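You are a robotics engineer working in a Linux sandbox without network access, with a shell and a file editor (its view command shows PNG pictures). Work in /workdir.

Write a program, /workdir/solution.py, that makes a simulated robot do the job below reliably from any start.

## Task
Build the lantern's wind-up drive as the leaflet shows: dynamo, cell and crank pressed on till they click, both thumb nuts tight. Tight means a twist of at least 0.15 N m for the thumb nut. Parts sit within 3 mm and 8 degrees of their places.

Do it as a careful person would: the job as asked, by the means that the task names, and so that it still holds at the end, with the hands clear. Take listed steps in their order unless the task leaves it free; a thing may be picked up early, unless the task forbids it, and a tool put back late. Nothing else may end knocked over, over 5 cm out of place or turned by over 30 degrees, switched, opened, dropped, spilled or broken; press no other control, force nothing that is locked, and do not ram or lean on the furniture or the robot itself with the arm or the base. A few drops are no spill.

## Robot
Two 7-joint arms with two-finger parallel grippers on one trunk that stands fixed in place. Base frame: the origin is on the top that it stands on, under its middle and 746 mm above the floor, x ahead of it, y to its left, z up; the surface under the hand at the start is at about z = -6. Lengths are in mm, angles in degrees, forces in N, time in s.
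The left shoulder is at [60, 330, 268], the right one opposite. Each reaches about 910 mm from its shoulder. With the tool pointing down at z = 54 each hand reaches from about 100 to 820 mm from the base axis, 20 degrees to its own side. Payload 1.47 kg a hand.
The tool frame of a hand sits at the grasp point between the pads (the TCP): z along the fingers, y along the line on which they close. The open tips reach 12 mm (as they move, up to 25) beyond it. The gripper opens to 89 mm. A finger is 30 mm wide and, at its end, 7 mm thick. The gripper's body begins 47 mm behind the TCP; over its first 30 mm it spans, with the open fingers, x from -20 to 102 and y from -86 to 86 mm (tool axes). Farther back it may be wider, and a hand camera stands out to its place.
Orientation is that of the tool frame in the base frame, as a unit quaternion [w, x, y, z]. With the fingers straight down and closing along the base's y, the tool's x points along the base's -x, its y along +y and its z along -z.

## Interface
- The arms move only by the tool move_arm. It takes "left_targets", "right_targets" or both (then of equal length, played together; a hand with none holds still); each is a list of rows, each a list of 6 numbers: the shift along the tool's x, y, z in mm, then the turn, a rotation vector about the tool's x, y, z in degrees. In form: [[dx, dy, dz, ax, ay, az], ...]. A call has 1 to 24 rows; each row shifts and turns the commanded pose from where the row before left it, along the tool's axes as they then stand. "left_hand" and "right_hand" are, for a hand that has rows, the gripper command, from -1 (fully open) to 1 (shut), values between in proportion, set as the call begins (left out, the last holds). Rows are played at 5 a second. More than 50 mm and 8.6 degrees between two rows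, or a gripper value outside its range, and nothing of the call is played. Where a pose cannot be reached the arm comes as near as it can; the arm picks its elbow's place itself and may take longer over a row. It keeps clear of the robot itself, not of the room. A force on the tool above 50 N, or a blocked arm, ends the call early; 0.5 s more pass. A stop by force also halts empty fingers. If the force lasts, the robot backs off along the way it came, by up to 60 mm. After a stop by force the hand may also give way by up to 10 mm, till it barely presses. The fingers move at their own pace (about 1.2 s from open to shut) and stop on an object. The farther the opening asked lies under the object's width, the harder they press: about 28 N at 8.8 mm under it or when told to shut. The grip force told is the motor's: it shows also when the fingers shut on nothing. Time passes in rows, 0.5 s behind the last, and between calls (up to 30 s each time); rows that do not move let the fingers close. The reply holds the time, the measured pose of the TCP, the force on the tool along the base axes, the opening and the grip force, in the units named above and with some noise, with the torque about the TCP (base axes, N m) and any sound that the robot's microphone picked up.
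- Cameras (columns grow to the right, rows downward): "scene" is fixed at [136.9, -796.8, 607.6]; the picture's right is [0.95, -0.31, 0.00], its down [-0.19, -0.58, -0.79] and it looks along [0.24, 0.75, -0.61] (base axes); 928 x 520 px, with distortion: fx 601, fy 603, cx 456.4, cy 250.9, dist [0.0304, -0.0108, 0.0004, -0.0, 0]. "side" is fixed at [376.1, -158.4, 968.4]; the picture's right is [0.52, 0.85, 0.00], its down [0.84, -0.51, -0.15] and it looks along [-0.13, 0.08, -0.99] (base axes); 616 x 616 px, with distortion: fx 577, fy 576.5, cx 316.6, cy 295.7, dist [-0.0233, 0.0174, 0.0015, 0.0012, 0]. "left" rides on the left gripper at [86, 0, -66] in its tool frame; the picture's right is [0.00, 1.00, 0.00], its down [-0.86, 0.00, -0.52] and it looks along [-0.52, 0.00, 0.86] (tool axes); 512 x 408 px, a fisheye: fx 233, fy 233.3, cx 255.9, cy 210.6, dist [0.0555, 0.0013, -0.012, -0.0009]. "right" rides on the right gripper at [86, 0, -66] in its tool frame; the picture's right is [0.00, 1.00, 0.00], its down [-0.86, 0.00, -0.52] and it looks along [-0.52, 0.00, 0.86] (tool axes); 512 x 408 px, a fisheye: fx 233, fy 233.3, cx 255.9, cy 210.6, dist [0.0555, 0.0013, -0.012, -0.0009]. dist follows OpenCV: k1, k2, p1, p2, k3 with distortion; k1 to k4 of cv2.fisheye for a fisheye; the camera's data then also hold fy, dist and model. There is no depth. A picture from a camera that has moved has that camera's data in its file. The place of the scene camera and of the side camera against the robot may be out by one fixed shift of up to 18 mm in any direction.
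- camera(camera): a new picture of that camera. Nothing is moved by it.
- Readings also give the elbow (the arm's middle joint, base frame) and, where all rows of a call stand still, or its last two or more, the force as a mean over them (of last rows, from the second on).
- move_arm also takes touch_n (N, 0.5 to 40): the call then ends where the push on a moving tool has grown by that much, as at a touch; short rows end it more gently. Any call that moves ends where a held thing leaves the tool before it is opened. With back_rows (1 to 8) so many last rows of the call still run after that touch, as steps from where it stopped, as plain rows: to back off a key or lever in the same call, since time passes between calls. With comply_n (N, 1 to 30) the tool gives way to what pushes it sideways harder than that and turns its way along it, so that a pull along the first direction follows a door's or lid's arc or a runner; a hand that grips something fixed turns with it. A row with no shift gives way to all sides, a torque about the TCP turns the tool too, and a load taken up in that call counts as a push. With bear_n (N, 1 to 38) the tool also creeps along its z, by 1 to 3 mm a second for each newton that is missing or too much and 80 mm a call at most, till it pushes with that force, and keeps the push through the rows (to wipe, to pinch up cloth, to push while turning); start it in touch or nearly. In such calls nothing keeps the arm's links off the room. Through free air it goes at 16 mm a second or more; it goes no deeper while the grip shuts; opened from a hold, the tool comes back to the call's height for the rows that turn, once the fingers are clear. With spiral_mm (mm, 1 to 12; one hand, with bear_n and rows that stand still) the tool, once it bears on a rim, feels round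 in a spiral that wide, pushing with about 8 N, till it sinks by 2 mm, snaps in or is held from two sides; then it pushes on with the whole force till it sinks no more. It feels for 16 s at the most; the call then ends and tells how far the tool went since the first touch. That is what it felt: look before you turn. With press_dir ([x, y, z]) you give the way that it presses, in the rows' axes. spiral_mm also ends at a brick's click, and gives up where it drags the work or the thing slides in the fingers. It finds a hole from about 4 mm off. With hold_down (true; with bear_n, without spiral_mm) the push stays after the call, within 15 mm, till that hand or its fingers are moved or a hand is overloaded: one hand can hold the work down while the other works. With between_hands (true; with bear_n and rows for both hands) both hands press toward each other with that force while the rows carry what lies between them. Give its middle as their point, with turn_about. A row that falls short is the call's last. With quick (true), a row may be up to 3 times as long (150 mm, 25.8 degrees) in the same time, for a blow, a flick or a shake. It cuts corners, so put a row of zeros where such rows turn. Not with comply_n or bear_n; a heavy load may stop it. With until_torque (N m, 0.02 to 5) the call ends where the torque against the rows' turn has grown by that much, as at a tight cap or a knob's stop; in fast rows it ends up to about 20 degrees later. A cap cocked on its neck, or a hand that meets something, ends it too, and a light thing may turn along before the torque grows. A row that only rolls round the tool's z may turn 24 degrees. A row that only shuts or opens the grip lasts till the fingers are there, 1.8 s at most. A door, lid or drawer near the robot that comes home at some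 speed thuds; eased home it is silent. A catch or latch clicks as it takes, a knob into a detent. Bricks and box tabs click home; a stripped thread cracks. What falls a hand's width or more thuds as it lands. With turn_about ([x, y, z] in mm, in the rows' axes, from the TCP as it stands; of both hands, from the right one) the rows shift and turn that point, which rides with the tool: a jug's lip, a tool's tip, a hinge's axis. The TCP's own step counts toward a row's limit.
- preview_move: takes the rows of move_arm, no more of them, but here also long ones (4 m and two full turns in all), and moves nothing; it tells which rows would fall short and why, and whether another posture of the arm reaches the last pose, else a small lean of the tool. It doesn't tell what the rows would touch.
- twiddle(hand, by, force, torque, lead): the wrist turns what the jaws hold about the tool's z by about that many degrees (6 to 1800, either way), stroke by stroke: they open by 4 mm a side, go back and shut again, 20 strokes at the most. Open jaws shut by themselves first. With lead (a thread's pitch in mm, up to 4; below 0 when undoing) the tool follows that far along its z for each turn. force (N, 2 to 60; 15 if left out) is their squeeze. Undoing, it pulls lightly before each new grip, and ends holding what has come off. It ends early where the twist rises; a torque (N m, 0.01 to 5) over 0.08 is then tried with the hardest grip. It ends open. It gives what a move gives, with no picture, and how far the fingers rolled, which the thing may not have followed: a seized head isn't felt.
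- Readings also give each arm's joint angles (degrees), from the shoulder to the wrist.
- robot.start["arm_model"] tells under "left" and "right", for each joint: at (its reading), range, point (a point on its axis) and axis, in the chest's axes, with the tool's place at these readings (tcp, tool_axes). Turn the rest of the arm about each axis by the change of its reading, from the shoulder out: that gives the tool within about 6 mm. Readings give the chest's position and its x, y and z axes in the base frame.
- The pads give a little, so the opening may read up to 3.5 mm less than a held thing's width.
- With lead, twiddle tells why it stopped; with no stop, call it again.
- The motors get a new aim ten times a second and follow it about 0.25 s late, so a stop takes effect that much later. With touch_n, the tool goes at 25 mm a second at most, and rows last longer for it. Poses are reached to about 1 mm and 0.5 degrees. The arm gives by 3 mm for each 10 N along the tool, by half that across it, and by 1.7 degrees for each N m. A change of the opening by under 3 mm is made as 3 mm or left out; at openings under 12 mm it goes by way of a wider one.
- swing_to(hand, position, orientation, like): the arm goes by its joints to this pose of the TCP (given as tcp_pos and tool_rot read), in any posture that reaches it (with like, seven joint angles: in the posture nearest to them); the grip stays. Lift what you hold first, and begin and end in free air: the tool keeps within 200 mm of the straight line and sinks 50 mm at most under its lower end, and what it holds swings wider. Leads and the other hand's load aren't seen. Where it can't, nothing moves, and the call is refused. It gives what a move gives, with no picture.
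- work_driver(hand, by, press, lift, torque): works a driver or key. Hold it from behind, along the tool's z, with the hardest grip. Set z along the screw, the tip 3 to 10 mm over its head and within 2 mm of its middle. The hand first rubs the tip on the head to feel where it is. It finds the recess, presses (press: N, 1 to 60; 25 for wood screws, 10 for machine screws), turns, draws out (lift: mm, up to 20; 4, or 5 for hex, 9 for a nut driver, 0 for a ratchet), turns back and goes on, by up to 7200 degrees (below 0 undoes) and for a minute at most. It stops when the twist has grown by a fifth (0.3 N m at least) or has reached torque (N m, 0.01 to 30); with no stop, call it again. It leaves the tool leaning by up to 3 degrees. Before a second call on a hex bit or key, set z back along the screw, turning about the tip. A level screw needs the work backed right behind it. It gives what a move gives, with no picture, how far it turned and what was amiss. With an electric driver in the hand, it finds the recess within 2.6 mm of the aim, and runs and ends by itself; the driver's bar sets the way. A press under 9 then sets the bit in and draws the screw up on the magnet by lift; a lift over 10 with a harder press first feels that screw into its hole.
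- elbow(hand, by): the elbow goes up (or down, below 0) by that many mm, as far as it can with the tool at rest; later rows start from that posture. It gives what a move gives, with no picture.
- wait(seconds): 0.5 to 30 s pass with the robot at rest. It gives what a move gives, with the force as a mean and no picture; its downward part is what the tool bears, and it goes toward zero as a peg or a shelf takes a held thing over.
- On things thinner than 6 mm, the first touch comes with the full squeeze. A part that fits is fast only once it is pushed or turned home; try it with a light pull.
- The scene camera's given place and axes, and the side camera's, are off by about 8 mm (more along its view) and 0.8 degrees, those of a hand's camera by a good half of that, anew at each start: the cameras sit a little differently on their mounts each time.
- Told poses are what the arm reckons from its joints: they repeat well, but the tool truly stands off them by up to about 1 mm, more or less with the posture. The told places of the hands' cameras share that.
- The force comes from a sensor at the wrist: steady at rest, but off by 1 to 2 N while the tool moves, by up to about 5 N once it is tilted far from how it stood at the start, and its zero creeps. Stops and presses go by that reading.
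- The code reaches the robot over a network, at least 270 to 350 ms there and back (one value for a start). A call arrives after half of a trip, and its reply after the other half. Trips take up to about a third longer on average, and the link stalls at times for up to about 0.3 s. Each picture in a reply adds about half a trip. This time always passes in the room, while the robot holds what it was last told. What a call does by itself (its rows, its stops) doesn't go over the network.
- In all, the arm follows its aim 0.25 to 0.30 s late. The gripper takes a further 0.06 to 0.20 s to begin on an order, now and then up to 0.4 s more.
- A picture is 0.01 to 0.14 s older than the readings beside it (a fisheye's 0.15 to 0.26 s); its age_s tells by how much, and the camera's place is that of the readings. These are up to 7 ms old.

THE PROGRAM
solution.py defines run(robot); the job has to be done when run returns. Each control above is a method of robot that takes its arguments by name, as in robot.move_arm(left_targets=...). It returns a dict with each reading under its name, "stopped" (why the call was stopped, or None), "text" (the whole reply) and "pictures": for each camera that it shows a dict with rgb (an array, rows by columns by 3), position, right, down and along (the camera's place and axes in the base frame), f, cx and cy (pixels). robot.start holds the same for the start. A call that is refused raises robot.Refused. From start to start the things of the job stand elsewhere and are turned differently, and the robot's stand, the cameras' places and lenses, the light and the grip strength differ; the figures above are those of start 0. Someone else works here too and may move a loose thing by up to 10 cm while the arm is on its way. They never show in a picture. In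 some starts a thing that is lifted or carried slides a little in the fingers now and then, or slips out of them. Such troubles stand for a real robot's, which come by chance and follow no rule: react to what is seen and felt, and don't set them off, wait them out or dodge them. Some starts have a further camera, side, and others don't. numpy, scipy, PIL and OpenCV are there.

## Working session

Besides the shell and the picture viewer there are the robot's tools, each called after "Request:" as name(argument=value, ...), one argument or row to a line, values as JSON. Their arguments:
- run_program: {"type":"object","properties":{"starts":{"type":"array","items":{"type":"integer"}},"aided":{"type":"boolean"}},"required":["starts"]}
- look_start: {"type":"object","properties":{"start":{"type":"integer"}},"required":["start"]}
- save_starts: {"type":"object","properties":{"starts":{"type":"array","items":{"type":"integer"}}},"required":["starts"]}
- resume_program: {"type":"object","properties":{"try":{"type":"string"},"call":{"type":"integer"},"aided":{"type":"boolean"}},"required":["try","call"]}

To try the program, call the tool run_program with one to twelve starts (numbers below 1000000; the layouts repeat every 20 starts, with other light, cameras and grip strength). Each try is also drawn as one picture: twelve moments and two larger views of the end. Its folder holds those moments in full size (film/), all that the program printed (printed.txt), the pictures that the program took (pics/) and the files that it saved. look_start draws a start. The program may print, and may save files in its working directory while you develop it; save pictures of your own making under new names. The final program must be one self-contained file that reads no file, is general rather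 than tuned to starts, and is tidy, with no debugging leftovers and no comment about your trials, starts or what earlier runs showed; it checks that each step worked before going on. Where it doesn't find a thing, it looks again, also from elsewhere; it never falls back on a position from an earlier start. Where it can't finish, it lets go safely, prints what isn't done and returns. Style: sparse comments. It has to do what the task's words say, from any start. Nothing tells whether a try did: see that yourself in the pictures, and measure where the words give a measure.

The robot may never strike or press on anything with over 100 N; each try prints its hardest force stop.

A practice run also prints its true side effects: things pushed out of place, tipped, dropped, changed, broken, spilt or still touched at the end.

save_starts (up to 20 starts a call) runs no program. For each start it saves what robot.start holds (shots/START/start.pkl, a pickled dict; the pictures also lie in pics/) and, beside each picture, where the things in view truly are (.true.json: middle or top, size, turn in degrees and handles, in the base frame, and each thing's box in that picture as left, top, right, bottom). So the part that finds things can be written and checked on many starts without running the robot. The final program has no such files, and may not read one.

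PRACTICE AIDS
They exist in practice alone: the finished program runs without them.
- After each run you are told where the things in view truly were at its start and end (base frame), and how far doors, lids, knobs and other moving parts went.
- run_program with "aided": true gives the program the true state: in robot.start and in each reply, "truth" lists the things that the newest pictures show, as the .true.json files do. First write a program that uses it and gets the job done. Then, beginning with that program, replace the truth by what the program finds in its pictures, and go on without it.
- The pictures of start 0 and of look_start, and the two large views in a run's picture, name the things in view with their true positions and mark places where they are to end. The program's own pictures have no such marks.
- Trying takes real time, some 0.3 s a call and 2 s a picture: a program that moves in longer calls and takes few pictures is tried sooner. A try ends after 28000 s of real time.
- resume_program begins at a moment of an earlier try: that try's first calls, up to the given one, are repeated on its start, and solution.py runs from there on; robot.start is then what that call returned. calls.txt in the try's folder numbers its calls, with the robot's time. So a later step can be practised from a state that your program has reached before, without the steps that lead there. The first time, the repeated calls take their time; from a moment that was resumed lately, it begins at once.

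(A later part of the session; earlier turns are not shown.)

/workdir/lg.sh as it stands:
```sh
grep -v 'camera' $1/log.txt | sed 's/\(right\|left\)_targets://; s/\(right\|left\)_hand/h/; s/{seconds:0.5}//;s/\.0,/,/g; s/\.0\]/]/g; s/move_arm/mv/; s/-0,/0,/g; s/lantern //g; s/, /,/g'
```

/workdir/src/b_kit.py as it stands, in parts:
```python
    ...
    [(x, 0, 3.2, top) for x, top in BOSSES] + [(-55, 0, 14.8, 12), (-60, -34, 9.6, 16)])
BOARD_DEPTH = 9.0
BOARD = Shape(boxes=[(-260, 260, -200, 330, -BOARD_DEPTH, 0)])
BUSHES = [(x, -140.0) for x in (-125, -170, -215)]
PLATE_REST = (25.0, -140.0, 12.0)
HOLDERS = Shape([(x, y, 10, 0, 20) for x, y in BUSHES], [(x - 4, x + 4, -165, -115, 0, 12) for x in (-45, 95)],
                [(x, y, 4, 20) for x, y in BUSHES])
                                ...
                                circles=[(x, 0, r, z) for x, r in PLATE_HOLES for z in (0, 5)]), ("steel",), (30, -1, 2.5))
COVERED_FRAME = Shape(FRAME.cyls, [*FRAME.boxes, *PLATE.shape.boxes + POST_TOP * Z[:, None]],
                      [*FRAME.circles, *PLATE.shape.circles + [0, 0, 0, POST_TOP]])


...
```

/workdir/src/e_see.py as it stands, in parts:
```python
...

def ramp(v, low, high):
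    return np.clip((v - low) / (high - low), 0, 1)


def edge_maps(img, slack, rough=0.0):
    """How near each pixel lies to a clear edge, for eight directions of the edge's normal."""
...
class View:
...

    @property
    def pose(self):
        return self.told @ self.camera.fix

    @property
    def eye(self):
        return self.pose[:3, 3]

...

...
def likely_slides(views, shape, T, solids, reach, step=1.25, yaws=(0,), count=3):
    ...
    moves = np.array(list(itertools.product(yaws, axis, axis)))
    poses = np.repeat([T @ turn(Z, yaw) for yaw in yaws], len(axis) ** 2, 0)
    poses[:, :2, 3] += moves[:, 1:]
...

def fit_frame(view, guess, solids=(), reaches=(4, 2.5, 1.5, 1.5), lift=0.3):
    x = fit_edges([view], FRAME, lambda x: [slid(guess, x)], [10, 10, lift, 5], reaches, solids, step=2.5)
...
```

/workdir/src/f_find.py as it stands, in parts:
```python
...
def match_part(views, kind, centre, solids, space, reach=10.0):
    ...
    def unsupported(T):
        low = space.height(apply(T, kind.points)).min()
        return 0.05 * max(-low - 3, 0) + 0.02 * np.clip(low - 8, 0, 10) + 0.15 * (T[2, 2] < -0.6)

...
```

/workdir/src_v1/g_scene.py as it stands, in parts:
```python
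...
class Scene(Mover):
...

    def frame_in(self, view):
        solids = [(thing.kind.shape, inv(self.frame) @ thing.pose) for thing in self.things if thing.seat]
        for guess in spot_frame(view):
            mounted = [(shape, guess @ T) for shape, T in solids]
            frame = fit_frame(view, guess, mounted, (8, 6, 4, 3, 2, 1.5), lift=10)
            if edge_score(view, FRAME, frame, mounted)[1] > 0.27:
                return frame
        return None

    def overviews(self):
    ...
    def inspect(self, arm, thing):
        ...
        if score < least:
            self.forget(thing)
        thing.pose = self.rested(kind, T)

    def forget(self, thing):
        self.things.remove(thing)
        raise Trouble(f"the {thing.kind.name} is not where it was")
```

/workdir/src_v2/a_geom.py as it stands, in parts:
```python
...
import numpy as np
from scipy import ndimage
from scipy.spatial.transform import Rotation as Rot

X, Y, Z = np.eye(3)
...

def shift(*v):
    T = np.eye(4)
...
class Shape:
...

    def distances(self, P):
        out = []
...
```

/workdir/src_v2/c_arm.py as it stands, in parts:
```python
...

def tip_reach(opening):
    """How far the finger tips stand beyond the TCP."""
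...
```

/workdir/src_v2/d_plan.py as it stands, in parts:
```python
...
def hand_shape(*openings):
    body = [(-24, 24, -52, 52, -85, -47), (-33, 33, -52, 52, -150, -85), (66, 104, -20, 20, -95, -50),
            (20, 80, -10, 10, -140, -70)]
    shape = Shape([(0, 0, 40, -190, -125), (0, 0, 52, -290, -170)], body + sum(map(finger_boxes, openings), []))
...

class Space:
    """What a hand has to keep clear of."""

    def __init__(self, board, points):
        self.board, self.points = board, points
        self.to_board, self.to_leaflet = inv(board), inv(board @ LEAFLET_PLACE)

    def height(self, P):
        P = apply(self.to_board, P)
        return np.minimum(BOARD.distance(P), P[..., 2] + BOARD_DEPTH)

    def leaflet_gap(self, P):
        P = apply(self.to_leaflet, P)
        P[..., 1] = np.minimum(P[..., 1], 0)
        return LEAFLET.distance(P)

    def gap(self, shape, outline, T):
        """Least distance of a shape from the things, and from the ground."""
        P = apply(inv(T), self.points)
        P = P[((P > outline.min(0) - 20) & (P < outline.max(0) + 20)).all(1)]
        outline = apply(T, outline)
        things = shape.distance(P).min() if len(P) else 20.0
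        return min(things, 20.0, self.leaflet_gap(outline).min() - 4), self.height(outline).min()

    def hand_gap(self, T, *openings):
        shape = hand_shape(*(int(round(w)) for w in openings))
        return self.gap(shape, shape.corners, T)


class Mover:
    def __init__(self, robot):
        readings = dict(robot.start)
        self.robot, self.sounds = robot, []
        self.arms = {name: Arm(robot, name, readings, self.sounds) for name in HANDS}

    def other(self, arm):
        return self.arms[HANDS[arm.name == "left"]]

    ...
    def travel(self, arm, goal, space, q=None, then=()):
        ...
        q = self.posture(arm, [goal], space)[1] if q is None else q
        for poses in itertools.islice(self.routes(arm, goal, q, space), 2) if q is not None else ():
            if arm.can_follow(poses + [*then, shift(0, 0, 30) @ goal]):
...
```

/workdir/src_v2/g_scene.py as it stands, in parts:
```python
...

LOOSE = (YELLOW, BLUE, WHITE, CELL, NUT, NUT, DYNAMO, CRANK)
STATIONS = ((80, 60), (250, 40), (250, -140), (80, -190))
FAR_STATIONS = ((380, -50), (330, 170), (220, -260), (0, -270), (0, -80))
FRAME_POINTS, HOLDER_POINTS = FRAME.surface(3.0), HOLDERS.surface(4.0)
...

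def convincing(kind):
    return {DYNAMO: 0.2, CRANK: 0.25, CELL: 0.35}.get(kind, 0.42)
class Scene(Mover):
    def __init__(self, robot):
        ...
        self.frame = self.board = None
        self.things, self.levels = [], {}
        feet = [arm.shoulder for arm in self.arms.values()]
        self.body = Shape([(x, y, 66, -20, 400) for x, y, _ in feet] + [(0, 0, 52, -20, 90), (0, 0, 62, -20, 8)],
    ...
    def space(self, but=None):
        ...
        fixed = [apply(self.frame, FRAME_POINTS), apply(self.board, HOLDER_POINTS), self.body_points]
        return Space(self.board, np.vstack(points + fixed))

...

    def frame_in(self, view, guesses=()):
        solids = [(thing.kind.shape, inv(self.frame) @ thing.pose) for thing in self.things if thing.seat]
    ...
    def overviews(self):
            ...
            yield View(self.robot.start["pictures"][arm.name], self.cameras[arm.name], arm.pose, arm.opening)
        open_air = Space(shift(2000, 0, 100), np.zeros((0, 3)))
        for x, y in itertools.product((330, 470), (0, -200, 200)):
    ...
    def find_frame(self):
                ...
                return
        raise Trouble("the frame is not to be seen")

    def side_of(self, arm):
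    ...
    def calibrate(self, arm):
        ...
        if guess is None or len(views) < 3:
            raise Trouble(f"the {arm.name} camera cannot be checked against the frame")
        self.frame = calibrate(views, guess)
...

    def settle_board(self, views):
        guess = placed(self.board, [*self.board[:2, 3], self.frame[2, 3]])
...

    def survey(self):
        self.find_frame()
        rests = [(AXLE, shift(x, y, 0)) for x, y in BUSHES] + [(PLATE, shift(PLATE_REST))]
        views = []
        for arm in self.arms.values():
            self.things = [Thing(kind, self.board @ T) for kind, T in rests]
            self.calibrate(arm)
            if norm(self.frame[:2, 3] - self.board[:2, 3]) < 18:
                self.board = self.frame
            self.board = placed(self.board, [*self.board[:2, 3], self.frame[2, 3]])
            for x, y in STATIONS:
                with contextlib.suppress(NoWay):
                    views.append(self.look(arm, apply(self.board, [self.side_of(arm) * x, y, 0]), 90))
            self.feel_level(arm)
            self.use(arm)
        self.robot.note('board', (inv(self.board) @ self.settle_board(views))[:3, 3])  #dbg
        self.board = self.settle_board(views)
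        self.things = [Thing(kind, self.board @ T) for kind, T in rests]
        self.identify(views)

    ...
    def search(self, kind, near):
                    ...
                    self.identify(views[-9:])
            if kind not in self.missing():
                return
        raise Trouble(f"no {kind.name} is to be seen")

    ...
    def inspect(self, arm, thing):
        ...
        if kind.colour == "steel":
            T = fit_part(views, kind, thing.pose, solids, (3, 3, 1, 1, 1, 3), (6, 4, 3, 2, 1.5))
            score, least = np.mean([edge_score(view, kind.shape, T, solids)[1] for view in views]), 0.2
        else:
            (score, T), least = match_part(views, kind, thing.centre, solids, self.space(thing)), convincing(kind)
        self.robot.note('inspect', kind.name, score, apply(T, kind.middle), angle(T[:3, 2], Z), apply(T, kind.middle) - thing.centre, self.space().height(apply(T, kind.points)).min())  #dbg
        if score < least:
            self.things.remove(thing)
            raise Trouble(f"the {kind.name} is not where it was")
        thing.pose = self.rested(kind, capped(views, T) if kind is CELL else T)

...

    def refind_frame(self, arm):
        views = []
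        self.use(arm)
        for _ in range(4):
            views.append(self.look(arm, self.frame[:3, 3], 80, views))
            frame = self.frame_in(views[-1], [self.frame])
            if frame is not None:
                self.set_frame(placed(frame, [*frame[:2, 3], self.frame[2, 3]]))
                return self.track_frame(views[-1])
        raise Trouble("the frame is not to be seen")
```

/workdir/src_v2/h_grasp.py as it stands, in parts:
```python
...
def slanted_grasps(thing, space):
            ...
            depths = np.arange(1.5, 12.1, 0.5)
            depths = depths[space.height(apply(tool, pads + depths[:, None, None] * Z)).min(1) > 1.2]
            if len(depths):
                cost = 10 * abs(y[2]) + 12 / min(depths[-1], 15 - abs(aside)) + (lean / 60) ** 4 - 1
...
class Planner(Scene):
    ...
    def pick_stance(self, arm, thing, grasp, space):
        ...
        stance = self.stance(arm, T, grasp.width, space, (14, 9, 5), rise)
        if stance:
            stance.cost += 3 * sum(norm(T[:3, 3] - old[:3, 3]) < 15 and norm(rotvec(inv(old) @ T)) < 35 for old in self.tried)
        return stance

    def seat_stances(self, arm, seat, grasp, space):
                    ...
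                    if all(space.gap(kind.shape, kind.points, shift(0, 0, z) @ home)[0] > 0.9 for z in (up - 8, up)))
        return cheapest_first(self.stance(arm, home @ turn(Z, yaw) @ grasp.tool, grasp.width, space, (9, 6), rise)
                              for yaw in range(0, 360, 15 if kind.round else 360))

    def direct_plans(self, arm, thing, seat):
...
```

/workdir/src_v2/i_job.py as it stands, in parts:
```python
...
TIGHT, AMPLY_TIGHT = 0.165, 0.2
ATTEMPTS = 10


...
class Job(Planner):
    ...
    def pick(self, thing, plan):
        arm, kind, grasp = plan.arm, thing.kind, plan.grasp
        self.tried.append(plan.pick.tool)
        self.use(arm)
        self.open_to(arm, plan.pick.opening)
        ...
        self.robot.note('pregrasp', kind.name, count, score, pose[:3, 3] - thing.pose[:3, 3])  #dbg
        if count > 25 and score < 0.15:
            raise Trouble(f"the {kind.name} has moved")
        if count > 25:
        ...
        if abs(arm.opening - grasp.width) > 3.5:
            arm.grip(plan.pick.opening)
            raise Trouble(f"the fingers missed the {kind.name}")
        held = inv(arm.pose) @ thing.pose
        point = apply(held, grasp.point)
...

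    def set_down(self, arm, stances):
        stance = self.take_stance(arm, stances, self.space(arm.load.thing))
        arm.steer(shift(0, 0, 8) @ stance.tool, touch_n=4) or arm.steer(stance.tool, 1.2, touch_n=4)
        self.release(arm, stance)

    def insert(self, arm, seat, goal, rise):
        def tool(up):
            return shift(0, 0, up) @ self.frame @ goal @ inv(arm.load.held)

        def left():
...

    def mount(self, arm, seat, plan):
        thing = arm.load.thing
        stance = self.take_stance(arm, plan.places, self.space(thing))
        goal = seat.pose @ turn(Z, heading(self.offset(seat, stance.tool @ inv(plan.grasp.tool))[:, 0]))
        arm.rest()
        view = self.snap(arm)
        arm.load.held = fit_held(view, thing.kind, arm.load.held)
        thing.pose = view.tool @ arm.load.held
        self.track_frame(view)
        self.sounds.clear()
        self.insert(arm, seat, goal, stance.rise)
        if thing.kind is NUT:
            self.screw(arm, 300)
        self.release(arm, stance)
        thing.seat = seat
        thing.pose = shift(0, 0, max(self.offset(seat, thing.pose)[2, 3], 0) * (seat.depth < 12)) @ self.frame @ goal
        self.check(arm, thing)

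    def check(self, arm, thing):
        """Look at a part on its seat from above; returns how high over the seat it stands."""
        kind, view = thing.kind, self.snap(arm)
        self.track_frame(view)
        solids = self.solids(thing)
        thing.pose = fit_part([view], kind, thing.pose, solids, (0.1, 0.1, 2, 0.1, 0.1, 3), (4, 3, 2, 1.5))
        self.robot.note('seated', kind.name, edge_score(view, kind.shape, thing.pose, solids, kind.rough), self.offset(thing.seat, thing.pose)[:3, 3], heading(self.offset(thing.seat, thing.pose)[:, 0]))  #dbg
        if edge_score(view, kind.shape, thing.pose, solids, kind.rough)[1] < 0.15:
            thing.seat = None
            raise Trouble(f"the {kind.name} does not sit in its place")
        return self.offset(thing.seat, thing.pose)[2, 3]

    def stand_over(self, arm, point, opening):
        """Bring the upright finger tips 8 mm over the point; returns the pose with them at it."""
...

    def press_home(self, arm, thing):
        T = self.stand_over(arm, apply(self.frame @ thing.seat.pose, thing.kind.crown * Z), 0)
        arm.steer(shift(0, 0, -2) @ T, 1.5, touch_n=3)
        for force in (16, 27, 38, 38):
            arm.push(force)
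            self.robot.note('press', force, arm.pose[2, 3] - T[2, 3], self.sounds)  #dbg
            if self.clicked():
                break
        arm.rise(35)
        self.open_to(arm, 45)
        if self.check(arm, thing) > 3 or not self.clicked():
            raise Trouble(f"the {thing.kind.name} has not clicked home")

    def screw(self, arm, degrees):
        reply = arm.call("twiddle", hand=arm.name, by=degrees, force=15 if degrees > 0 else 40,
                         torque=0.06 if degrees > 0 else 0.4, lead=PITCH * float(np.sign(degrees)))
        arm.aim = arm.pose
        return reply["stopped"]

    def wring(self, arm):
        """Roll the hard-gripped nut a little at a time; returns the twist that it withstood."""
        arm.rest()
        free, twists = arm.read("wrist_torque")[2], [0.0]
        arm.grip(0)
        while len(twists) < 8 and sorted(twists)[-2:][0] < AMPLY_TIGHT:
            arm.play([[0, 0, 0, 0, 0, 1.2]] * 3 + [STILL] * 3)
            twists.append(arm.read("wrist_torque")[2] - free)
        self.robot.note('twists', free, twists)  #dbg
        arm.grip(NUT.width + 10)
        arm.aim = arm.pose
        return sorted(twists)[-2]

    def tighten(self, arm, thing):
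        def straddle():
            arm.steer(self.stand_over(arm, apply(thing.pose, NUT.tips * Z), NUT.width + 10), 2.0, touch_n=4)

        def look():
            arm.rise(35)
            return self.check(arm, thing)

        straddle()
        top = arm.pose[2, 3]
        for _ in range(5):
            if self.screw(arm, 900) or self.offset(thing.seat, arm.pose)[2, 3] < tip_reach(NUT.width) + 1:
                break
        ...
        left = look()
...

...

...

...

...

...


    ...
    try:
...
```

```bash
cd /workdir && cat > /tmp/e.py <<'E'
from ed import F
F('a_geom.py').rep("from scipy import ndimage\n","from scipy import ndimage\nfrom scipy.spatial import cKDTree\n")
F('b_kit.py').rep("BOARD_DEPTH = 9.0\n","FRAME_FLOOR = Shape(boxes=FRAME.boxes[:1])\nBOARD_DEPTH = 9.0\n")
f=F('d_plan.py')
f.rep("""    body = [(-24, 24, -52, 52, -85, -47), (-33, 33, -52, 52, -150, -85), (66, 104, -20, 20, -95, -50),
            (20, 80, -10, 10, -140, -70)]""","""    body = [(-28, 31, -54, 54, -85, -44), (-38, 38, -54, 54, -150, -85), (-54, -30, -18, 18, -150, -77),
            (66, 106, -20, 20, -95, -47), (20, 80, -10, 10, -150, -70)]""")
f.fn('Space','''
class Space:
    """What a hand has to keep clear of."""

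    def __init__(self, board, frame, points):
        self.board, self.points = board, points
        self.to_board, self.to_frame, self.to_leaflet = inv(board), inv(frame), inv(board @ LEAFLET_PLACE)

    @functools.cached_property
    def tree(self):
        return cKDTree(self.points)

    def height(self, P):
        Q = apply(self.to_board, P)
        return np.min([BOARD.distance(Q), Q[..., 2] + BOARD_DEPTH, FRAME_FLOOR.distance(apply(self.to_frame, P))], 0)

    def room(self, P, most):
        """Distance from the ground, or from a thing that is nearer than most."""
        return np.minimum(self.height(P), self.tree.query(P, distance_upper_bound=most)[0])

    def leaflet_gap(self, P):
        P = apply(self.to_leaflet, P)
        P[..., 1] = np.minimum(P[..., 1], 0)
        return LEAFLET.distance(P) - 4 - 12 * ramp(P[..., 2], 40, 300)

    def gap(self, shape, outline, T):
        """Least distance of a shape from the things, and from the ground."""
        P = apply(inv(T), self.points)
        P = P[((P > outline.min(0) - 20) & (P < outline.max(0) + 20)).all(1)]
        outline = apply(T, outline)
        things = shape.distance(P).min() if len(P) else 20.0
        return min(things, 20.0, self.leaflet_gap(outline).min()), self.height(outline).min()

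    def hand_gap(self, T, *openings):
        shape = hand_shape(*(int(round(w)) for w in openings))
        return self.gap(shape, shape.corners, T)
''')
f.fn('routes','''
    def crossing(self, arm, qa, qb, space):
        """Tool poses between two postures, or None if the way is not free."""
        poses = []
        for q in np.linspace(qa, qb, int(np.abs((qb - qa) / [2, 2, 2, 2, 4, 4, 6]).max()) + 2)[1:]:
            poses.append(arm.chain.forward(q)[0])
            if self.body_gap(arm, q, space) < -15 or (self.path_gaps(arm, poses[-1], space) < [9, HEADROOM - 4]).any():
                return None
        return poses

    def routes(self, arm, goal, q, space):
        """Tool poses up, across and down to the goal: the lowest ways first, then ways by a drawn-in posture."""
        starts, ends = self.perches(arm, arm.pose, arm.joints, space), self.perches(arm, goal, q, space)
        pairs = sorted(itertools.product(starts, ends), key=lambda p: p[0][0] + p[1][0] + 0.3 * abs(p[0][1] - p[1][1])[2, 3])
        found = [-np.inf]
        for (a, A, qa), (b, _, qb) in pairs:
            across = a + b > found[-1] + 60 and len(found) < 3 and self.crossing(arm, qa, qb, space)
            if across:
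                found.append(a + b)
                yield [A, *across, goal]
        middle = (arm.joints + q) / 2
        for roll, swing, (back, fold) in itertools.product((middle[6], q[6], arm.joints[6]), (np.clip(middle[0], -50, 50), 0),
                                                           ((-25, 145), (-45, 160))):
            hub = np.array([swing, back, 0, fold, 0, 180 - back - fold, roll])
            there, onward = (next(([T, *way] for _, T, joints in perches[::-2]
                                   if (way := self.crossing(arm, joints, hub, space))), None) for perches in (starts, ends))
            if there and onward:
                yield [*there, *onward[-2::-1], goal]
''')
f.rep("itertools.islice(self.routes(arm, goal, q, space), 2)","itertools.islice(self.routes(arm, goal, q, space), 3)")
F('e_see.py').fn('ramp','')
F('a_geom.py').rep("def shift(*v):","def ramp(v, low, high):\n    return np.clip((v - low) / (high - low), 0, 1)\n\n\ndef shift(*v):")
g=F('g_scene.py')
g.rep("Space(self.board, np.vstack(points + fixed))","Space(self.board, self.frame, np.vstack(points + fixed))")
g.rep("open_air = Space(shift(2000, 0, 100), np.zeros((0, 3)))","afar = shift(2000, 0, 100)\n        open_air = Space(afar, afar, np.zeros((0, 3)))")
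E
python3 - < /tmp/e.py; head -8 src/e_see.py; cat > /tmp/s.py <<'E'
exec(open('dev.py').read())
v=next(kept('011_start14/k0148'))
j=job_at(v); arm=j.arms['left']; th=j.loose(DYNAMO)
t0=time.time(); ps=j.plans(th,SEATS[0],[arm]); print(time.time()-t0,np.round([p.cost for p in ps],1))
for p in ps[:3]:
    put(arm,p.pick.tool,p.pick.joints,p.grasp.width); arm.load=Load(th,inv(p.grasp.tool),p.grasp.width,None); sp=j.space(th)
    t0=time.time(); r=next(j.routes(arm,p.places[0].hover,p.places[0].joints,sp),None); print(r is not None,time.time()-t0)
    if r: print(np.array([T[:3,3] for T in r[::8]+r[-2:]]).round().astype(int).tolist())
    arm.load=None
E
python3 - < /tmp/s.py; python3 --version
```

```text
# ---------------------------------------------------------------- seeing


def edge_maps(img, slack, rough=0.0):
    """How near each pixel lies to a clear edge, for eight directions of the edge's normal."""
    uv = np.stack(np.meshgrid(np.arange(img.shape[1]), np.arange(img.shape[0])), -1).astype(np.float32)
2.9310402870178223 [12.5 12.7 13.5 13.7 14.  14.1 14.4 15.2 15.6 17. ]
True 3.681410789489746
[[75, 182, 286], [82, 178, 259], [91, 169, 235], [108, 156, 216], [137, 143, 203], [180, 136, 194], [227, 130, 204], [257, 88, 249], [286, 41, 281], [312, -9, 301], [332, -60, 308], [346, -108, 304], [351, -150, 288], [348, -183, 263], [342, -198, 243], [342, -198, 83]]
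True 3.642817497253418
[[72, 182, 286], [79, 178, 258], [90, 169, 235], [107, 156, 216], [137, 142, 203], [180, 135, 194], [227, 130, 204], [257, 88, 249], [286, 41, 282], [312, -9, 302], [332, -60, 310], [346, -108, 305], [351, -150, 289], [349, -183, 265], [343, -198, 245], [343, -198, 85]]
True 5.091187238693237
[[75, 182, 286], [82, 178, 259], [91, 169, 235], [108, 156, 216], [137, 143, 203], [180, 136, 194], [227, 123, 206], [252, 56, 257], [277, -16, 298], [298, -89, 328], [314, -162, 346], [315, -171, 347], [315, -171, 87]]
Python 3.13.15
```

```bash
cd /workdir && for s in 0 1 2 3 4 5 13 14; do echo "$s $(grep '## @[0-9]* press' runs/011_start$s/log.txt | sed 's/.*press//' | tr '\n' ';')"; done; for s in 1 2 3 14; do grep "seated crank" runs/011_start$s/log.txt | tail -2 | sed 's/.*crank//' | tr '\n' ' '; echo; done
```

```text
0  16 -0.00 [snap]; 16 1.60 []; 27 0.50 [snap];
1  16 1.20 []; 27 0.20 [snap]; 16 1.30 [snap]; 16 3.70 []; 27 2.60 [snap];
2  16 1.40 []; 27 0.10 [snap]; 16 0.60 [snap]; 16 3.70 []; 27 2.60 [snap];
3  16 1.40 []; 27 -0.00 [snap]; 16 0.70 [snap]; 16 2.60 [snap];
4  16 1.10 []; 27 0.20 [snap]; 16 0.70 [snap]; 16 0.50 [snap];
5  16 1.30 []; 27 0.10 [snap]; 16 0.40 [snap];
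13  16 1.30 []; 27 0.70 [snap]; 16 0.80 [snap];
14  16 1.00 []; 27 -0.20 [snap]; 16 0.50 [snap]; 16 3.80 []; 27 2.70 [snap];
 [174,0.42] [0.00,0.45,1.36] -1.54  [179,0.33] [0.03,-0.89,-0.74] 3.03 
 [170,0.35] [0.02,-0.22,2.76] 0.67 
 [173,0.42] [0.01,0.02,2.52] 0.14  [175,0.28] [0.01,-0.21,2.29] 1.03 
 [172,0.15] [0.01,0.52,1.82] -1.83  [182,0.25] [0.14,2.03,1.71] -7.19 
```

```bash
cd /workdir && cat > /tmp/e.py <<'E'
from ed import F
F('d_plan.py').rep("perches[::-2]","perches[::2]")
F('a_geom.py').rep("    def distances(self, P):",'''    def plus(self, other, x, y, z):
        return Shape([*self.cyls, *other.cyls + [x, y, 0, z, z]], [*self.boxes, *other.boxes + [[x], [y], [z]]],
                     [*self.circles, *other.circles + [x, y, 0, z]])

    def distances(self, P):''')
F('b_kit.py').rep('''COVERED_FRAME = Shape(FRAME.cyls, [*FRAME.boxes, *PLATE.shape.boxes + POST_TOP * Z[:, None]],
                      [*FRAME.circles, *PLATE.shape.circles + [0, 0, 0, POST_TOP]])
''','''COVERED_FRAME = FRAME.plus(PLATE.shape, 0, 0, POST_TOP)
STOCK = [(AXLE, (x, y, 0)) for x, y in BUSHES] + [(PLATE, (25, -140, 12))]
STOCKED_HOLDERS = functools.reduce(lambda whole, item: whole.plus(item[0].shape, *item[1]), STOCK, HOLDERS)
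''').rep("PLATE_REST = (25.0, -140.0, 12.0)\n","")
F('c_arm.py').rep('''def tip_reach(''','''class Unseen(Trouble):
    """A thing does not show clearly where it should be."""


def tip_reach(''').fn('push','''
    def push(self, force):
        """Bear straight down for a moment, then ease off; returns the force that was felt."""
        self.play([STILL] * 6, bear_n=force, press_dir=(-self.pose[2, :3]).tolist())
        self.aim, felt = self.pose, self.read("ft_force")
        self.rise(0.4 * max(felt[2], 0))
        self.aim = self.pose
        return felt
''')
e=F('e_see.py').rep("seeing\n\n\n","seeing\n\n")
e.rep("np.repeat([T @ turn(Z, yaw) for yaw in yaws]","np.repeat([about(T[:3, 3], turn(Z, yaw)) @ T for yaw in yaws]")
f=F('f_find.py')
f.rep('''        low = space.height(apply(T, kind.points)).min()
''','''        low = space.room(apply(T, kind.points[::3]), 18).min()
''')
f.fn('Spotter','''
def painted_places(views, kind, space, solids, decoys):
    """Places on the ground or on things where several views agree on the kind's paint, the clearest first."""
    cell, most = 4.0, {DYNAMO: 30, NUT: 20, CELL: 20}.get(kind, 13)
    grid = np.meshgrid(np.arange(-480, 481, cell), np.arange(-360, 250, cell), np.arange(0, 90, 9.0))
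    grid = apply(space.board, np.stack(grid, -1))
    near = (space.room(grid, most) < most) & (space.leaflet_gap(grid) > -3)
    P = grid[near]
    votes = np.array([np.maximum(view.paint(kind.colour, view.project(P)), 0) for view in views])
    shown = np.tile(votes.max(0) > 0.05, (len(views), 1))
    for view, ok in zip(views, shown):
        feet = view.eye + (P[ok] - view.eye) * (space.board[2, 3] - view.eye[2]) / (P[ok] - view.eye)[:, 2:]
        ok[ok] = view.sees(P[ok], solids, 0.0) & view.sees(feet, decoys, 5.0)
    heat, blur = np.zeros(near.shape), (4.5 if kind.colour == "brass" else 0.33 * kind.radius) / cell
    heat[near] = (votes * shown).sum(0) / (shown.sum(0) + 1)
    heat = ndimage.gaussian_filter(heat, (blur, blur, 0))
    heat -= ndimage.gaussian_filter(heat, (4 * blur, 4 * blur, 0))
    while heat.max() > 0.09:
        best = grid[np.unravel_index(heat.argmax(), heat.shape)]
        heat[norm((grid - best)[..., :2]) < kind.radius + 8] = 0
        yield best
''')
g=F('g_scene.py')
g.rep("LOOSE = (YELLOW, BLUE, WHITE, CELL, NUT, NUT, DYNAMO, CRANK)\n",'''LOOSE = (YELLOW, BLUE, WHITE, CELL, NUT, NUT, DYNAMO, CRANK)
LOOKALIKES = ({"yellow", "brass"}, {"white", "steel", "black"})
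''')
g.fn('convincing','')
g.rep("        self.things, self.levels = [], {}\n","        self.things, self.levels, self.duds, self.strictness = [], {}, [], 1.0\n")
g.fn('solids','''
    def fixtures(self):
        return [(HOLDERS, self.board), (LEAFLET, self.board @ LEAFLET_PLACE), (self.body, np.eye(4))]

    def solids(self, but=None):
        return [(FRAME, self.frame), *self.fixtures(), *(thing.solid for thing in self.things if thing is not but)]
''')
g.rep('''    @property
    def tilt(self):''','''    @property
    def solid(self):
        return self.kind.shape, self.pose

    @property
    def tilt(self):''')
g.fn('frame_in','''
    def frame_in(self, view):
        for guess in spot_frame(view):
            frame = slid(guess, fit_edges([view], FRAME, lambda x: [slid(guess, x)], [10, 10, 10, 5], (8, 6, 4, 3, 2, 1.5),
                                          step=2.5))
            if edge_score(view, FRAME, frame)[1] > 0.27 * self.strictness:
                return frame
        return None
''')
F('e_see.py').fn('fit_frame','')
g.rep('''                return
        raise Trouble("the frame is not to be seen")''','''                return
        raise Unseen("the frame is not to be seen")''')
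g.rep('raise Trouble(f"the {arm.name} camera cannot be checked','raise Unseen(f"the {arm.name} camera cannot be checked')
g.fn('settle_board','''
    def set_board(self, board):
        self.board = placed(board, [*board[:2, 3], self.frame[2, 3]])
        self.things = [Thing(kind, self.board @ shift(place)) for kind, place in STOCK]
''')
g.fn('survey','''
    def survey(self):
        self.find_frame()
        self.set_board(self.frame)
        views = []
        for arm in self.arms.values():
            self.calibrate(arm)
            self.set_board(self.frame if norm(self.frame[:2, 3] - self.board[:2, 3]) < 18 else self.board)
            for x, y in STATIONS:
                with contextlib.suppress(NoWay):
                    views.append(self.look(arm, apply(self.board, [self.side_of(arm) * x, y, 0]), 90))
            self.feel_level(arm)
            self.use(arm)
        score, board = find_level(views, STOCKED_HOLDERS, self.board, [(FRAME, self.frame)], reach=14, yaw=3)
        self.robot.note('board', score, (inv(self.board) @ board)[:3, 3], heading((inv(self.board) @ board)[:, 0]))  #dbg
        self.set_board(board if score > 0.2 else self.board)
        self.identify(views)
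''')
g.fn('identify','''
    def convincing(self, kind):
        return self.strictness * {DYNAMO: 0.2, CRANK: 0.25, CELL: 0.35, AXLE: 0.3, PLATE: 0.3}.get(kind, 0.42)

    def candidates(self, views, kind):
        """Poses in which the views may show a part of the kind: (score, pose)."""
        space, solids = self.space(), self.solids()
        alike = next((paints for paints in LOOKALIKES if kind.colour in paints), {kind.colour})
        decoys = self.fixtures() + [thing.solid for thing in self.things if alike & set(thing.kind.paints)]
        for place in itertools.islice(painted_places(views, kind, space, solids, decoys), 6):
            near = telling_views(views, place, solids)
            if len(near) > 1 and not any(dud.kind is kind and norm(dud.centre - place) < 20 for dud in self.duds):
                yield match_part(near, kind, place, solids, space, 15.0)

    def identify(self, views):
        for kind in self.missing():
            best = (0.6 * self.convincing(kind), None)
            for match in self.candidates(views, kind):
                best = max(best, match, key=lambda m: m[0])
                if best[0] > self.convincing(kind):
                    break
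            self.robot.note('identify', kind.name, best[0], best[1] is not None and (apply(best[1], kind.middle), angle(best[1][:3, 2], Z)))  #dbg
            if best[1] is not None:
                self.things.append(Thing(kind, self.rested(kind, best[1])))

    def loose(self, kind):
        return [thing for thing in self.things if thing.kind is kind and not thing.seat]
''')
g.rep('''            if kind not in self.missing():
                return
        raise Trouble(f"no {kind.name} is to be seen")''','''            if self.loose(kind):
                return
        self.duds.clear()
        raise Unseen(f"no {kind.name} is to be seen")''')
g.rep('''            T = fit_part(views, kind, thing.pose, solids, (3, 3, 1, 1, 1, 3), (6, 4, 3, 2, 1.5))
            score, least = np.mean([edge_score(view, kind.shape, T, solids)[1] for view in views]), 0.2
        else:
            (score, T), least = match_part(views, kind, thing.centre, solids, self.space(thing)), convincing(kind)
''','''            score, T = match_outline(views, kind, thing.pose, solids)
        else:
            score, T = match_part(views, kind, thing.centre, solids, self.space(thing))
''')
g.rep('''        if score < least:
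            self.things.remove(thing)
            raise Trouble(f"the {kind.name} is not where it was")
''','''        if score < self.convincing(kind):
            self.things.remove(thing)
            self.duds.append(thing)
            raise Trouble(f"the {kind.name} is not where it was")
''')
g.fn('track_frame','''
    def track_frame(self, view, guesses=()):
        seated = [thing for thing in self.things if thing.seat]
        shape = COVERED_FRAME if any(thing.kind is PLATE for thing in seated) else FRAME
        riders = [(thing.kind.shape, inv(self.frame) @ thing.pose) for thing in seated if thing.kind is not PLATE]
        others = [thing.solid for thing in self.things if not thing.seat]
        score, frame = max((find_level([view], shape, placed(T, [*T[:2, 3], self.frame[2, 3]]), others, riders)
                            for T in (self.frame, *guesses)), key=lambda fit: fit[0])
        self.robot.note('frame', score, (inv(self.frame) @ frame)[:2, 3], heading((inv(self.frame) @ frame)[:, 0]))  #dbg
        if score < 0.28 * self.strictness:
            raise Unseen("the frame is not where it was")
        self.set_frame(frame)
''')
g.fn('refind_frame','''
    def refind_frame(self, arm):
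        views = []
        self.use(arm)
        self.open_to(arm, FULL_OPEN)
        for _ in range(4):
            views.append(self.look(arm, self.frame[:3, 3], 80, views))
            with contextlib.suppress(Unseen):
                return self.track_frame(views[-1], spot_frame(views[-1]))
        raise Unseen("the frame is not to be seen")
''')
F('f_find.py').rep('''def painted_places(''','''def match_outline(views, kind, T, solids):
    """The pose near T of a part that has no paint to know it by: (score, pose)."""
    yaws = (0,) if kind.round and T[2, 2] > 0.9 else np.linspace(-7, 7, 15)
    fits = [fit_part(views, kind, guess, solids, (3, 3, 1, 1, 1, 3))
            for guess in (T, *likely_slides(views, kind.shape, T, solids, 10, yaws=yaws))]
    return max(((mean_score(views, kind.shape, pose, solids), pose) for pose in fits), key=lambda fit: fit[0])


def painted_places(''')
h=F('h_grasp.py')
h.rep('''            depths = depths[space.height(apply(tool, pads + depths[:, None, None] * Z)).min(1) > 1.2]
''','''            free = space.room(apply(tool, pads + depths[:, None, None] * Z), 2.5).min(1)
            depths = depths[np.minimum.accumulate(free) > 1.2]
''')
h.rep('''        if stance:
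            stance.cost += 3 * sum(norm(T[:3, 3] - old[:3, 3]) < 15 and norm(rotvec(inv(old) @ T)) < 35 for old in self.tried)
''','''        for old in self.failed if stance else ():
            far, turned = norm(T[:3, 3] - old[:3, 3]), norm(rotvec(inv(old) @ T))
            stance.cost += 3 * (far < 15 and turned < 35) + 5 * (far < 4 and turned < 7)
''').rep("self.tried = []","self.failed = []")
h.rep('''        return cheapest_first(self.stance(arm, home @ turn(Z, yaw) @ grasp.tool, grasp.width, space, (9, 6), rise)
                              for yaw in range(0, 360, 15 if kind.round else 360))
''','''        stances = cheapest_first(self.stance(arm, home @ turn(Z, yaw) @ grasp.tool, grasp.width, space, (9, 6), rise)
                                 for yaw in range(0, 360, 15 if kind.round else 360))
        for stance in stances:
            outwards = (self.frame[:3, 0] * seat.pose[0, 3]) @ stance.tool[:3, 0]
            stance.cost += (abs(seat.pose[0, 3]) - outwards) / 200
        return stances
''')
i=F('i_job.py')
i.rep("ATTEMPTS = 10\n",'''ATTEMPTS = 12
PROBES = [r * turn(Z, a)[:2, 0] for r, step in ((0, 360), (1.2, 60), (2.4, 30)) for a in range(0, 360, step)]
''')
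i.rep('''        self.tried.append(plan.pick.tool)
''','')
i.rep('''        if count > 25 and score < 0.15:
            raise Trouble(f"the {kind.name} has moved")''','''        if count > 25 and score < 0.15 * self.strictness:
            raise Unseen(f"the {kind.name} has moved")''')
i.fn('set_down','''
    def set_down(self, arm, stances):
        stance = self.take_stance(arm, stances, self.space(arm.load.thing))
        arm.steer(shift(0, 0, 8) @ stance.tool, touch_n=4) or arm.steer(stance.tool, 1.2, touch_n=4)
        elsewhere = [other for other in stances if norm(other.tool[:3, 3] - stance.tool[:3, 3]) > 70]
        if elsewhere and not arm.is_at(stance.tool, 6):
            return self.set_down(arm, elsewhere)
        self.release(arm, stance)
''')
i.fn('insert','''
    def insert(self, arm, seat, goal):
        """Lower the part onto its seat. Where it bears on a rim, lift it and try beside, the way the rim pushed."""
        def left():
            return self.offset(seat, arm.pose @ arm.load.held)[2, 3]

        def slides_on(to):
            if 1 < left() < seat.depth - 2.1 and seat.kind is not NUT:
                arm.rise(-left() - 1, 4.0, touch_n=5)
                where('down')  #dbg
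            return left() < to

        def where(tag):  #dbg
            self.robot.note(tag, self.offset(seat, arm.pose @ arm.load.held)[:3, 3], rotvec(arm.pose @ inv(home)))  #dbg

        home, entered = self.frame @ goal @ inv(arm.load.held), 2.5 if seat.kind is PLATE else seat.depth - 2.1
        free, untried, hints = arm.read("ft_force"), list(PROBES), []
        while len(hints) < 11:
            aside = untried.pop(np.argmin(norm(untried - np.mean(hints, 0)) + 0.8 * norm(untried)) if hints else 0)
            for up, step in ((left() - 1, 5), (seat.depth + 4.5, 2), (seat.depth + 2, 2), (seat.depth - 3.4, 1)):
                if up < left() - 0.5 and arm.steer(shift(*aside, up) @ home, step, touch_n=3.5):
                    break
            where('probe' if hints else 'entry')  #dbg
            if slides_on(1.5 if seat.depth > 12 else entered):
                return True
            hints.append(aside + 1.5 * unit((arm.push(8) - free)[:2]))
            where('push')  #dbg
            if slides_on(entered):
                return True
            arm.rise(max(seat.depth - left(), 0) + 4, 2.0)
        return False
''')
i.fn('mount','''
    def mount(self, arm, seat, plan):
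        thing = arm.load.thing
        stance = self.take_stance(arm, plan.places, self.space(thing))
        goal = seat.pose @ turn(Z, heading(self.offset(seat, stance.tool @ inv(plan.grasp.tool))[:, 0]))
        self.sounds.clear()
        for _ in range(2):
            arm.rest()
            view = self.snap(arm)
            arm.load.held = fit_held(view, thing.kind, arm.load.held)
            thing.pose = view.tool @ arm.load.held
            self.track_frame(view)
            if self.insert(arm, seat, goal):
                break
            arm.follow([stance.hover], 5.0)
        else:
            raise Trouble(f"the {seat.kind.name} does not find its place")
        if thing.kind is NUT:
            self.screw(arm, 300)
        self.release(arm, stance)
        thing.seat = seat
        thing.pose = shift(0, 0, max(self.offset(seat, thing.pose)[2, 3], 0) * (seat.depth < 12)) @ self.frame @ goal
        self.check(arm, thing)
''')
i.rep('''        thing.pose = fit_part([view], kind, thing.pose, solids, (0.1, 0.1, 2, 0.1, 0.1, 3), (4, 3, 2, 1.5))
''','''        thing.pose = fit_part([view], kind, thing.pose, solids, (0.1, 0.1, 2, 0.1, 0.1, 3))
''').rep('''kind.rough)[1] < 0.15:
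            thing.seat = None
            raise Trouble(''','''kind.rough)[1] < 0.2 * self.strictness:
            thing.seat = None
            raise Unseen(''')
i.fn('stand_over','''
    def stand_over(self, arm, point, opening, yaws=None):
        """Bring the upright finger tips 8 mm over the point; returns the pose with them at it."""
        self.open_to(arm, opening)
        space, stances = self.space(), []
        for yaw in range(0, 360, 20) if yaws is None else yaws:
            T = shift(point + tip_reach(opening) * Z) @ turn(Z, heading(self.frame[:, 0]) + yaw) @ DOWN
            strain, q = self.posture(arm, [shift(0, 0, 8) @ T], space)
            if q is not None:
                stances.append(Stance(strain + abs(q[6] - arm.joints[6]) / 200 + (abs(q[6]) > 120), T, q, opening, 8))
        return self.take_stance(arm, cheapest_first(stances), space).tool
''')
i.fn('press_home','''
    def press_home(self, arm, thing):
        home = self.frame @ thing.seat.pose
        left = max(thing.pose[2, 3] - home[2, 3], 0)
        T = shift(0, 0, -left) @ self.stand_over(arm, apply(home, (thing.kind.crown + left) * Z), 0)
        arm.steer(shift(0, 0, -2) @ T, 1.5, touch_n=3)
        for force in (16, 27, 38, 38):
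            arm.push(force)
            self.robot.note('press', force, arm.pose[2, 3] - T[2, 3], self.sounds)  #dbg
            if self.clicked():
                break
        left = arm.pose[2, 3] - T[2, 3]
        thing.pose = placed(thing.pose, home[:3, 3] + max(left, 0) * Z)
        arm.rise(35)
        self.open_to(arm, 45)
        self.check(arm, thing)
        if abs(left) > 2.8 or not self.clicked():
            raise Trouble(f"the {thing.kind.name} has not clicked home")

    def square_crank(self, arm, thing):
        """Bring the knob into line with the frame between the closing fingers."""
        x, _, radius, _, top = CRANK.shape.cyls[1]
        T = self.stand_over(arm, apply(self.frame @ thing.seat.pose, [x, 0, top - 8]), 50, (0, 180))
        if arm.steer(T, 2.0, touch_n=4):
            raise Trouble("something is in the way at the crank's knob")
        arm.grip(2 * radius + 1)
        arm.grip(45)
        arm.rise(35)
        thing.pose = self.frame @ thing.seat.pose
        self.check(arm, thing)
''')
i.fn('tighten','''
    def tighten(self, arm, thing):
        def straddle():
            left = np.clip(self.offset(thing.seat, thing.pose)[2, 3], 0, thing.seat.depth)
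            point = apply(self.frame @ thing.seat.pose, (left + NUT.tips + 0.5) * Z)
            arm.steer(self.stand_over(arm, point, NUT.width + 10), 2.0, touch_n=4)
            return left

        def look(left):
            thing.pose = self.frame @ thing.seat.pose @ shift(0, 0, max(left, 0))
            arm.rise(35)
            return self.check(arm, thing)

        for _ in range(4):
            left = straddle() - arm.pose[2, 3]
            stopped = self.screw(arm, 1000)
            before = look(left + arm.pose[2, 3])
            if stopped:
                break
        straddle()
        twist = self.wring(arm)
        if min(before, look(before)) > 3.5 and twist > TIGHT:
            straddle()
            self.screw(arm, -400)
            raise Trouble("a thumb nut has jammed on its stud")
        if twist < TIGHT:
            raise Trouble("a thumb nut is not tight")
''')
i.fn('loose','')
i.fn('advance','''
    def advance(self, seat):
        """Bring a loose part onto the seat, or into a better position for that."""
        def aside(thing):
            return norm(self.offset(seat, thing.pose)[:2, 3])

        if not self.loose(seat.kind):
            self.search(seat.kind, self.last_seen)
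        thing = min(self.loose(seat.kind), key=lambda thing: (aside(thing) > 25, thing.tilt // 10))
        self.last_seen, arms = thing.centre, self.arms_for(thing.centre)
        self.arm = next((plan.arm for plan in self.plans(thing, seat, arms)), arms[len(self.failed) % 2])
        try:
            self.inspect(self.arm, thing)
        except NoWay:
            self.arm = self.other(self.arm)
            self.inspect(self.arm, thing)
        slack = (5, seat.depth + 3, 15) if seat.kind is NUT else (3, 3 if seat.depth > 12 else seat.depth - 1.5, 6)
        if np.less([aside(thing), abs(self.offset(seat, thing.pose)[2, 3]), thing.tilt], slack).all():
            thing.seat = seat
            return
        for plan in self.plans(thing, seat, [self.arm, self.other(self.arm)])[:8]:
            self.failed.append(plan.pick.tool)
            try:
                self.pick(thing, plan)
            except NoWay:
                self.robot.note('noway', plan.arm.name, plan.cost)  #dbg
                continue
            return self.mount(plan.arm, seat, plan) if plan.direct else self.set_down(plan.arm, plan.places)
        raise Trouble(f"no way to take hold of the {thing.kind.name}")
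''')
i.fn('fit','''
    def fit(self, seat):
        for _ in range(5):
            thing = next((thing for thing in self.things if thing.seat is seat), None)
            if thing:
                break
            self.advance(seat)
        else:
            raise Trouble(f"the {seat.kind.name} does not come upright")
        if seat.clicks:
            self.press_home(self.arm, thing)
        if seat.kind is CRANK:
            self.square_crank(self.arm, thing)
        if seat.kind is NUT:
            self.tighten(self.arm, thing)
        thing.pose = self.frame @ seat.pose

    def persist(self, step, *args):
        """Carry out a step; after a mishap, clear the hands, look again and go on from there."""
        self.failed, self.strictness = [], 1.0
        for _ in range(ATTEMPTS - 1):
            try:
                return step(*args)
            except Trouble as trouble:
                self.robot.note('TROUBLE', trouble)  #dbg
                print(f"Trying again: {trouble}")
                self.strictness *= 0.85 if isinstance(trouble, Unseen) else 1
                self.recover(isinstance(trouble, NoWay))
        step(*args)

    def recover(self, change_hands):
        for arm in self.arms.values() if self.frame is not None else ():
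            self.empty_hand(arm)
        if len(self.levels) == len(self.arms):
            self.arm = self.other(self.arm) if change_hands else self.arm
            with contextlib.suppress(Trouble):
                self.refind_frame(self.arm)
''')
i.fn('build','''
    def build(self):
        self.persist(self.survey)
        self.last_seen = self.frame[:3, 3]
        for seat in SEATS:
            self.persist(self.fit, seat)
            self.done.append(seat)
''')
E
python3 - < /tmp/e.py; sh mk.sh; grep -n "def back_off" -A12 src/d_plan.py | head -3
```

```text
184:    def back_off(self, arm, space):
185-        """Lift the hand into free air, round whatever part of the robot is over it."""
186-        arm.aim = arm.pose
```

```bash
cd /workdir && sed -i 's/self\.failed/self.tried/g' src/*.py && cat > /tmp/e.py <<'E'
from ed import F
i=F('i_job.py')
i.rep("arms[len(self.tried) % 2]","arms[0]").rep("ATTEMPTS = 12","ATTEMPTS = 16")
i.rep('''            arm.grip(plan.pick.opening)
            raise Trouble(f"the fingers missed''','''            arm.grip(plan.pick.opening)
            self.forget(thing)
            raise Trouble(f"the fingers missed''')
i.fn('tighten','''
    def tighten(self, arm, thing):
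        seat, opening, tips = thing.seat, NUT.width + 10, NUT.tips + 1

        def straddle():
            left = np.clip(self.offset(seat, thing.pose)[2, 3], 0, seat.depth)
            arm.steer(self.stand_over(arm, apply(self.frame @ seat.pose, (left + tips) * Z), opening), 2.0, touch_n=4)

        def look():
            left = self.offset(seat, arm.pose)[2, 3] - tips - tip_reach(opening)
            thing.pose = self.frame @ seat.pose @ shift(0, 0, max(left, 0))
            arm.rise(35)
            return self.check(arm, thing)

        for _ in range(4):
            straddle()
            stopped, gap = self.screw(arm, 1150), look()
            if stopped:
                break
        straddle()
        twist, gap = self.wring(arm), min(gap, look())
        if twist < TIGHT:
            raise Trouble("a thumb nut is not tight")
        if gap > 3.5:
            straddle()
            self.screw(arm, -400)
            raise Trouble("a thumb nut has jammed on its stud")
''')
i.rep('''            self.empty_hand(arm)
        if len(self.levels)''','''            with contextlib.suppress(Trouble):
                self.empty_hand(arm)
        if len(self.levels)''')
i.rep('''        arm.aim = arm.pose
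        return reply["stopped"]''','''        arm.aim = arm.pose
        if arm.opening < NUT.width + 4:
            arm.grip(NUT.width + 10)
        return reply["stopped"]''')
g=F('g_scene.py')
g.rep('''            self.things.remove(thing)
            self.duds.append(thing)
''','''            self.forget(thing)
''').rep('''    def loose(self, kind):''','''    def forget(self, thing):
        self.things.remove(thing)
        self.duds.append(thing)

    def loose(self, kind):''').rep("not any(dud.kind is kind and norm(dud.centre - place) < 20 for dud in self.duds)","sum(dud.kind is kind and norm(dud.centre - place) < 20 for dud in self.duds) < 2")
E
python3 - < /tmp/e.py; sh mk.sh; cat >> dev.py <<'E'
TN={'storage cell':'cell','lantern crank':'crank'}
def truth_at(run,n):
    """last known true centres up to call n"""
    out={}
    for f in sorted(glob.glob(f'/workdir/runs/{run}/k*.pkl')):
        if int(f[-8:-4])>n: break
        tr=pickle.load(open(f,'rb'))['truth'] or []
        for name in {t['name'] for t in tr}:
            new=[np.array(t['centre'],float) for t in tr if t['name']==name and 'centre' in t]
            k=TN.get(name,name); out[k]=new+(out.get(k,[])[:4] if k in('thumb nut','axle') else [])
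    return out
E
cat > /tmp/s.py <<'E'
exec(open('dev.py').read())
for s in map(int,sys.argv[1].split(',')):
    vs=list(kept(f'011_start{s}/k*','look_survey')); j=job_at(vs[-1]); j.robot.note=lambda *a:None
    last={v.d['hand']:v.d['fix'] for v in kept(f'011_start{s}/k0[12]*')}
    for v in vs: v.camera.fix=last.get(v.d['hand'],v.camera.fix)
    tr=truth_at(f'011_start{s}',vs[-1].d['n'])
    t0=time.time(); sc,b=find_level(vs,STOCKED_HOLDERS,j.board,[(FRAME,j.frame)],reach=14,yaw=3); t1=time.time()
    d=inv(j.board)@b; j.set_board(b); sco=[]; j.robot.note=lambda *a:sco.append(round(a[2],2)); j.identify(vs)
    print(s,f'{sc:.2f}',d[:2,3],round(heading(d[:,0]),1),f'{t1-t0:.0f}s {time.time()-t1:.0f}s',' '.join(f"{t.kind.name[:3]}{min([norm(t.centre-c) for c in tr.get(t.kind.name,[])]+[999]):.0f}" for t in j.things),np.array(sco),flush=True)
E
(python3 - 0,1,2,3 < /tmp/s.py & python3 - 4,5,13,14 < /tmp/s.py; wait)
```

```text
0 0.42 [0.19 0.62] 0.2 4s 43s axl2 axl2 axl1 top2 yel1 blu2 whi1 cel2 thu1 thu2 dyn2 cra1 [0.67 0.93 0.77 0.52 0.85 0.83 0.23 0.58]
4 0.45 [-0.22  0.7 ] 0.0 4s 47s axl1 axl1 axl1 top1 yel1 blu2 whi2 cel2 thu1 thu1 dyn1 cra1 [0.7  0.89 0.81 0.49 0.74 0.52 0.27 0.46]
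1 0.40 [-0.69 -0.83] -0.3 3s 44s axl2 axl3 axl2 top2 yel2 blu2 whi2 cel3 thu2 thu1 dyn2 cra1 [0.71 0.96 0.88 0.56 0.68 0.8  0.24 0.46]
5 0.40 [-0.    1.21] -0.3 3s 54s axl1 axl1 axl1 top2 yel1 blu1 whi1 cel2 thu1 thu2 dyn1 cra2 [0.38 0.91 0.87 0.56 0.76 0.81 0.26 0.46]
2 0.39 [ 0.6  -0.49] -0.6 3s 46s axl1 axl1 axl1 top1 yel1 blu1 whi2 cel2 thu2 thu3 dyn2 cra2 [0.7  0.94 0.79 0.72 0.61 0.52 0.35 0.3 ]
13 0.51 [0.81 0.06] -0.1 3s 52s axl1 axl1 axl1 top1 yel1 blu1 whi2 cel1 thu1 thu1 dyn1 cra2 [0.66 0.94 0.69 0.61 0.77 0.6  0.25 0.43]
3 0.36 [1.36 0.4 ] -0.6 3s 46s axl1 axl1 axl1 top2 yel2 blu2 whi3 cel0 thu1 thu2 dyn3 cra1 [0.72 0.79 0.85 0.64 0.79 0.68 0.26 0.51]
14 0.38 [ 1.42 -0.08] -0.0 4s 43s axl1 axl1 axl1 top2 yel1 blu2 whi3 cel2 thu1 thu2 cra6 [0.67 0.98 0.7  0.53 0.71 0.3  0.12 0.28]
```

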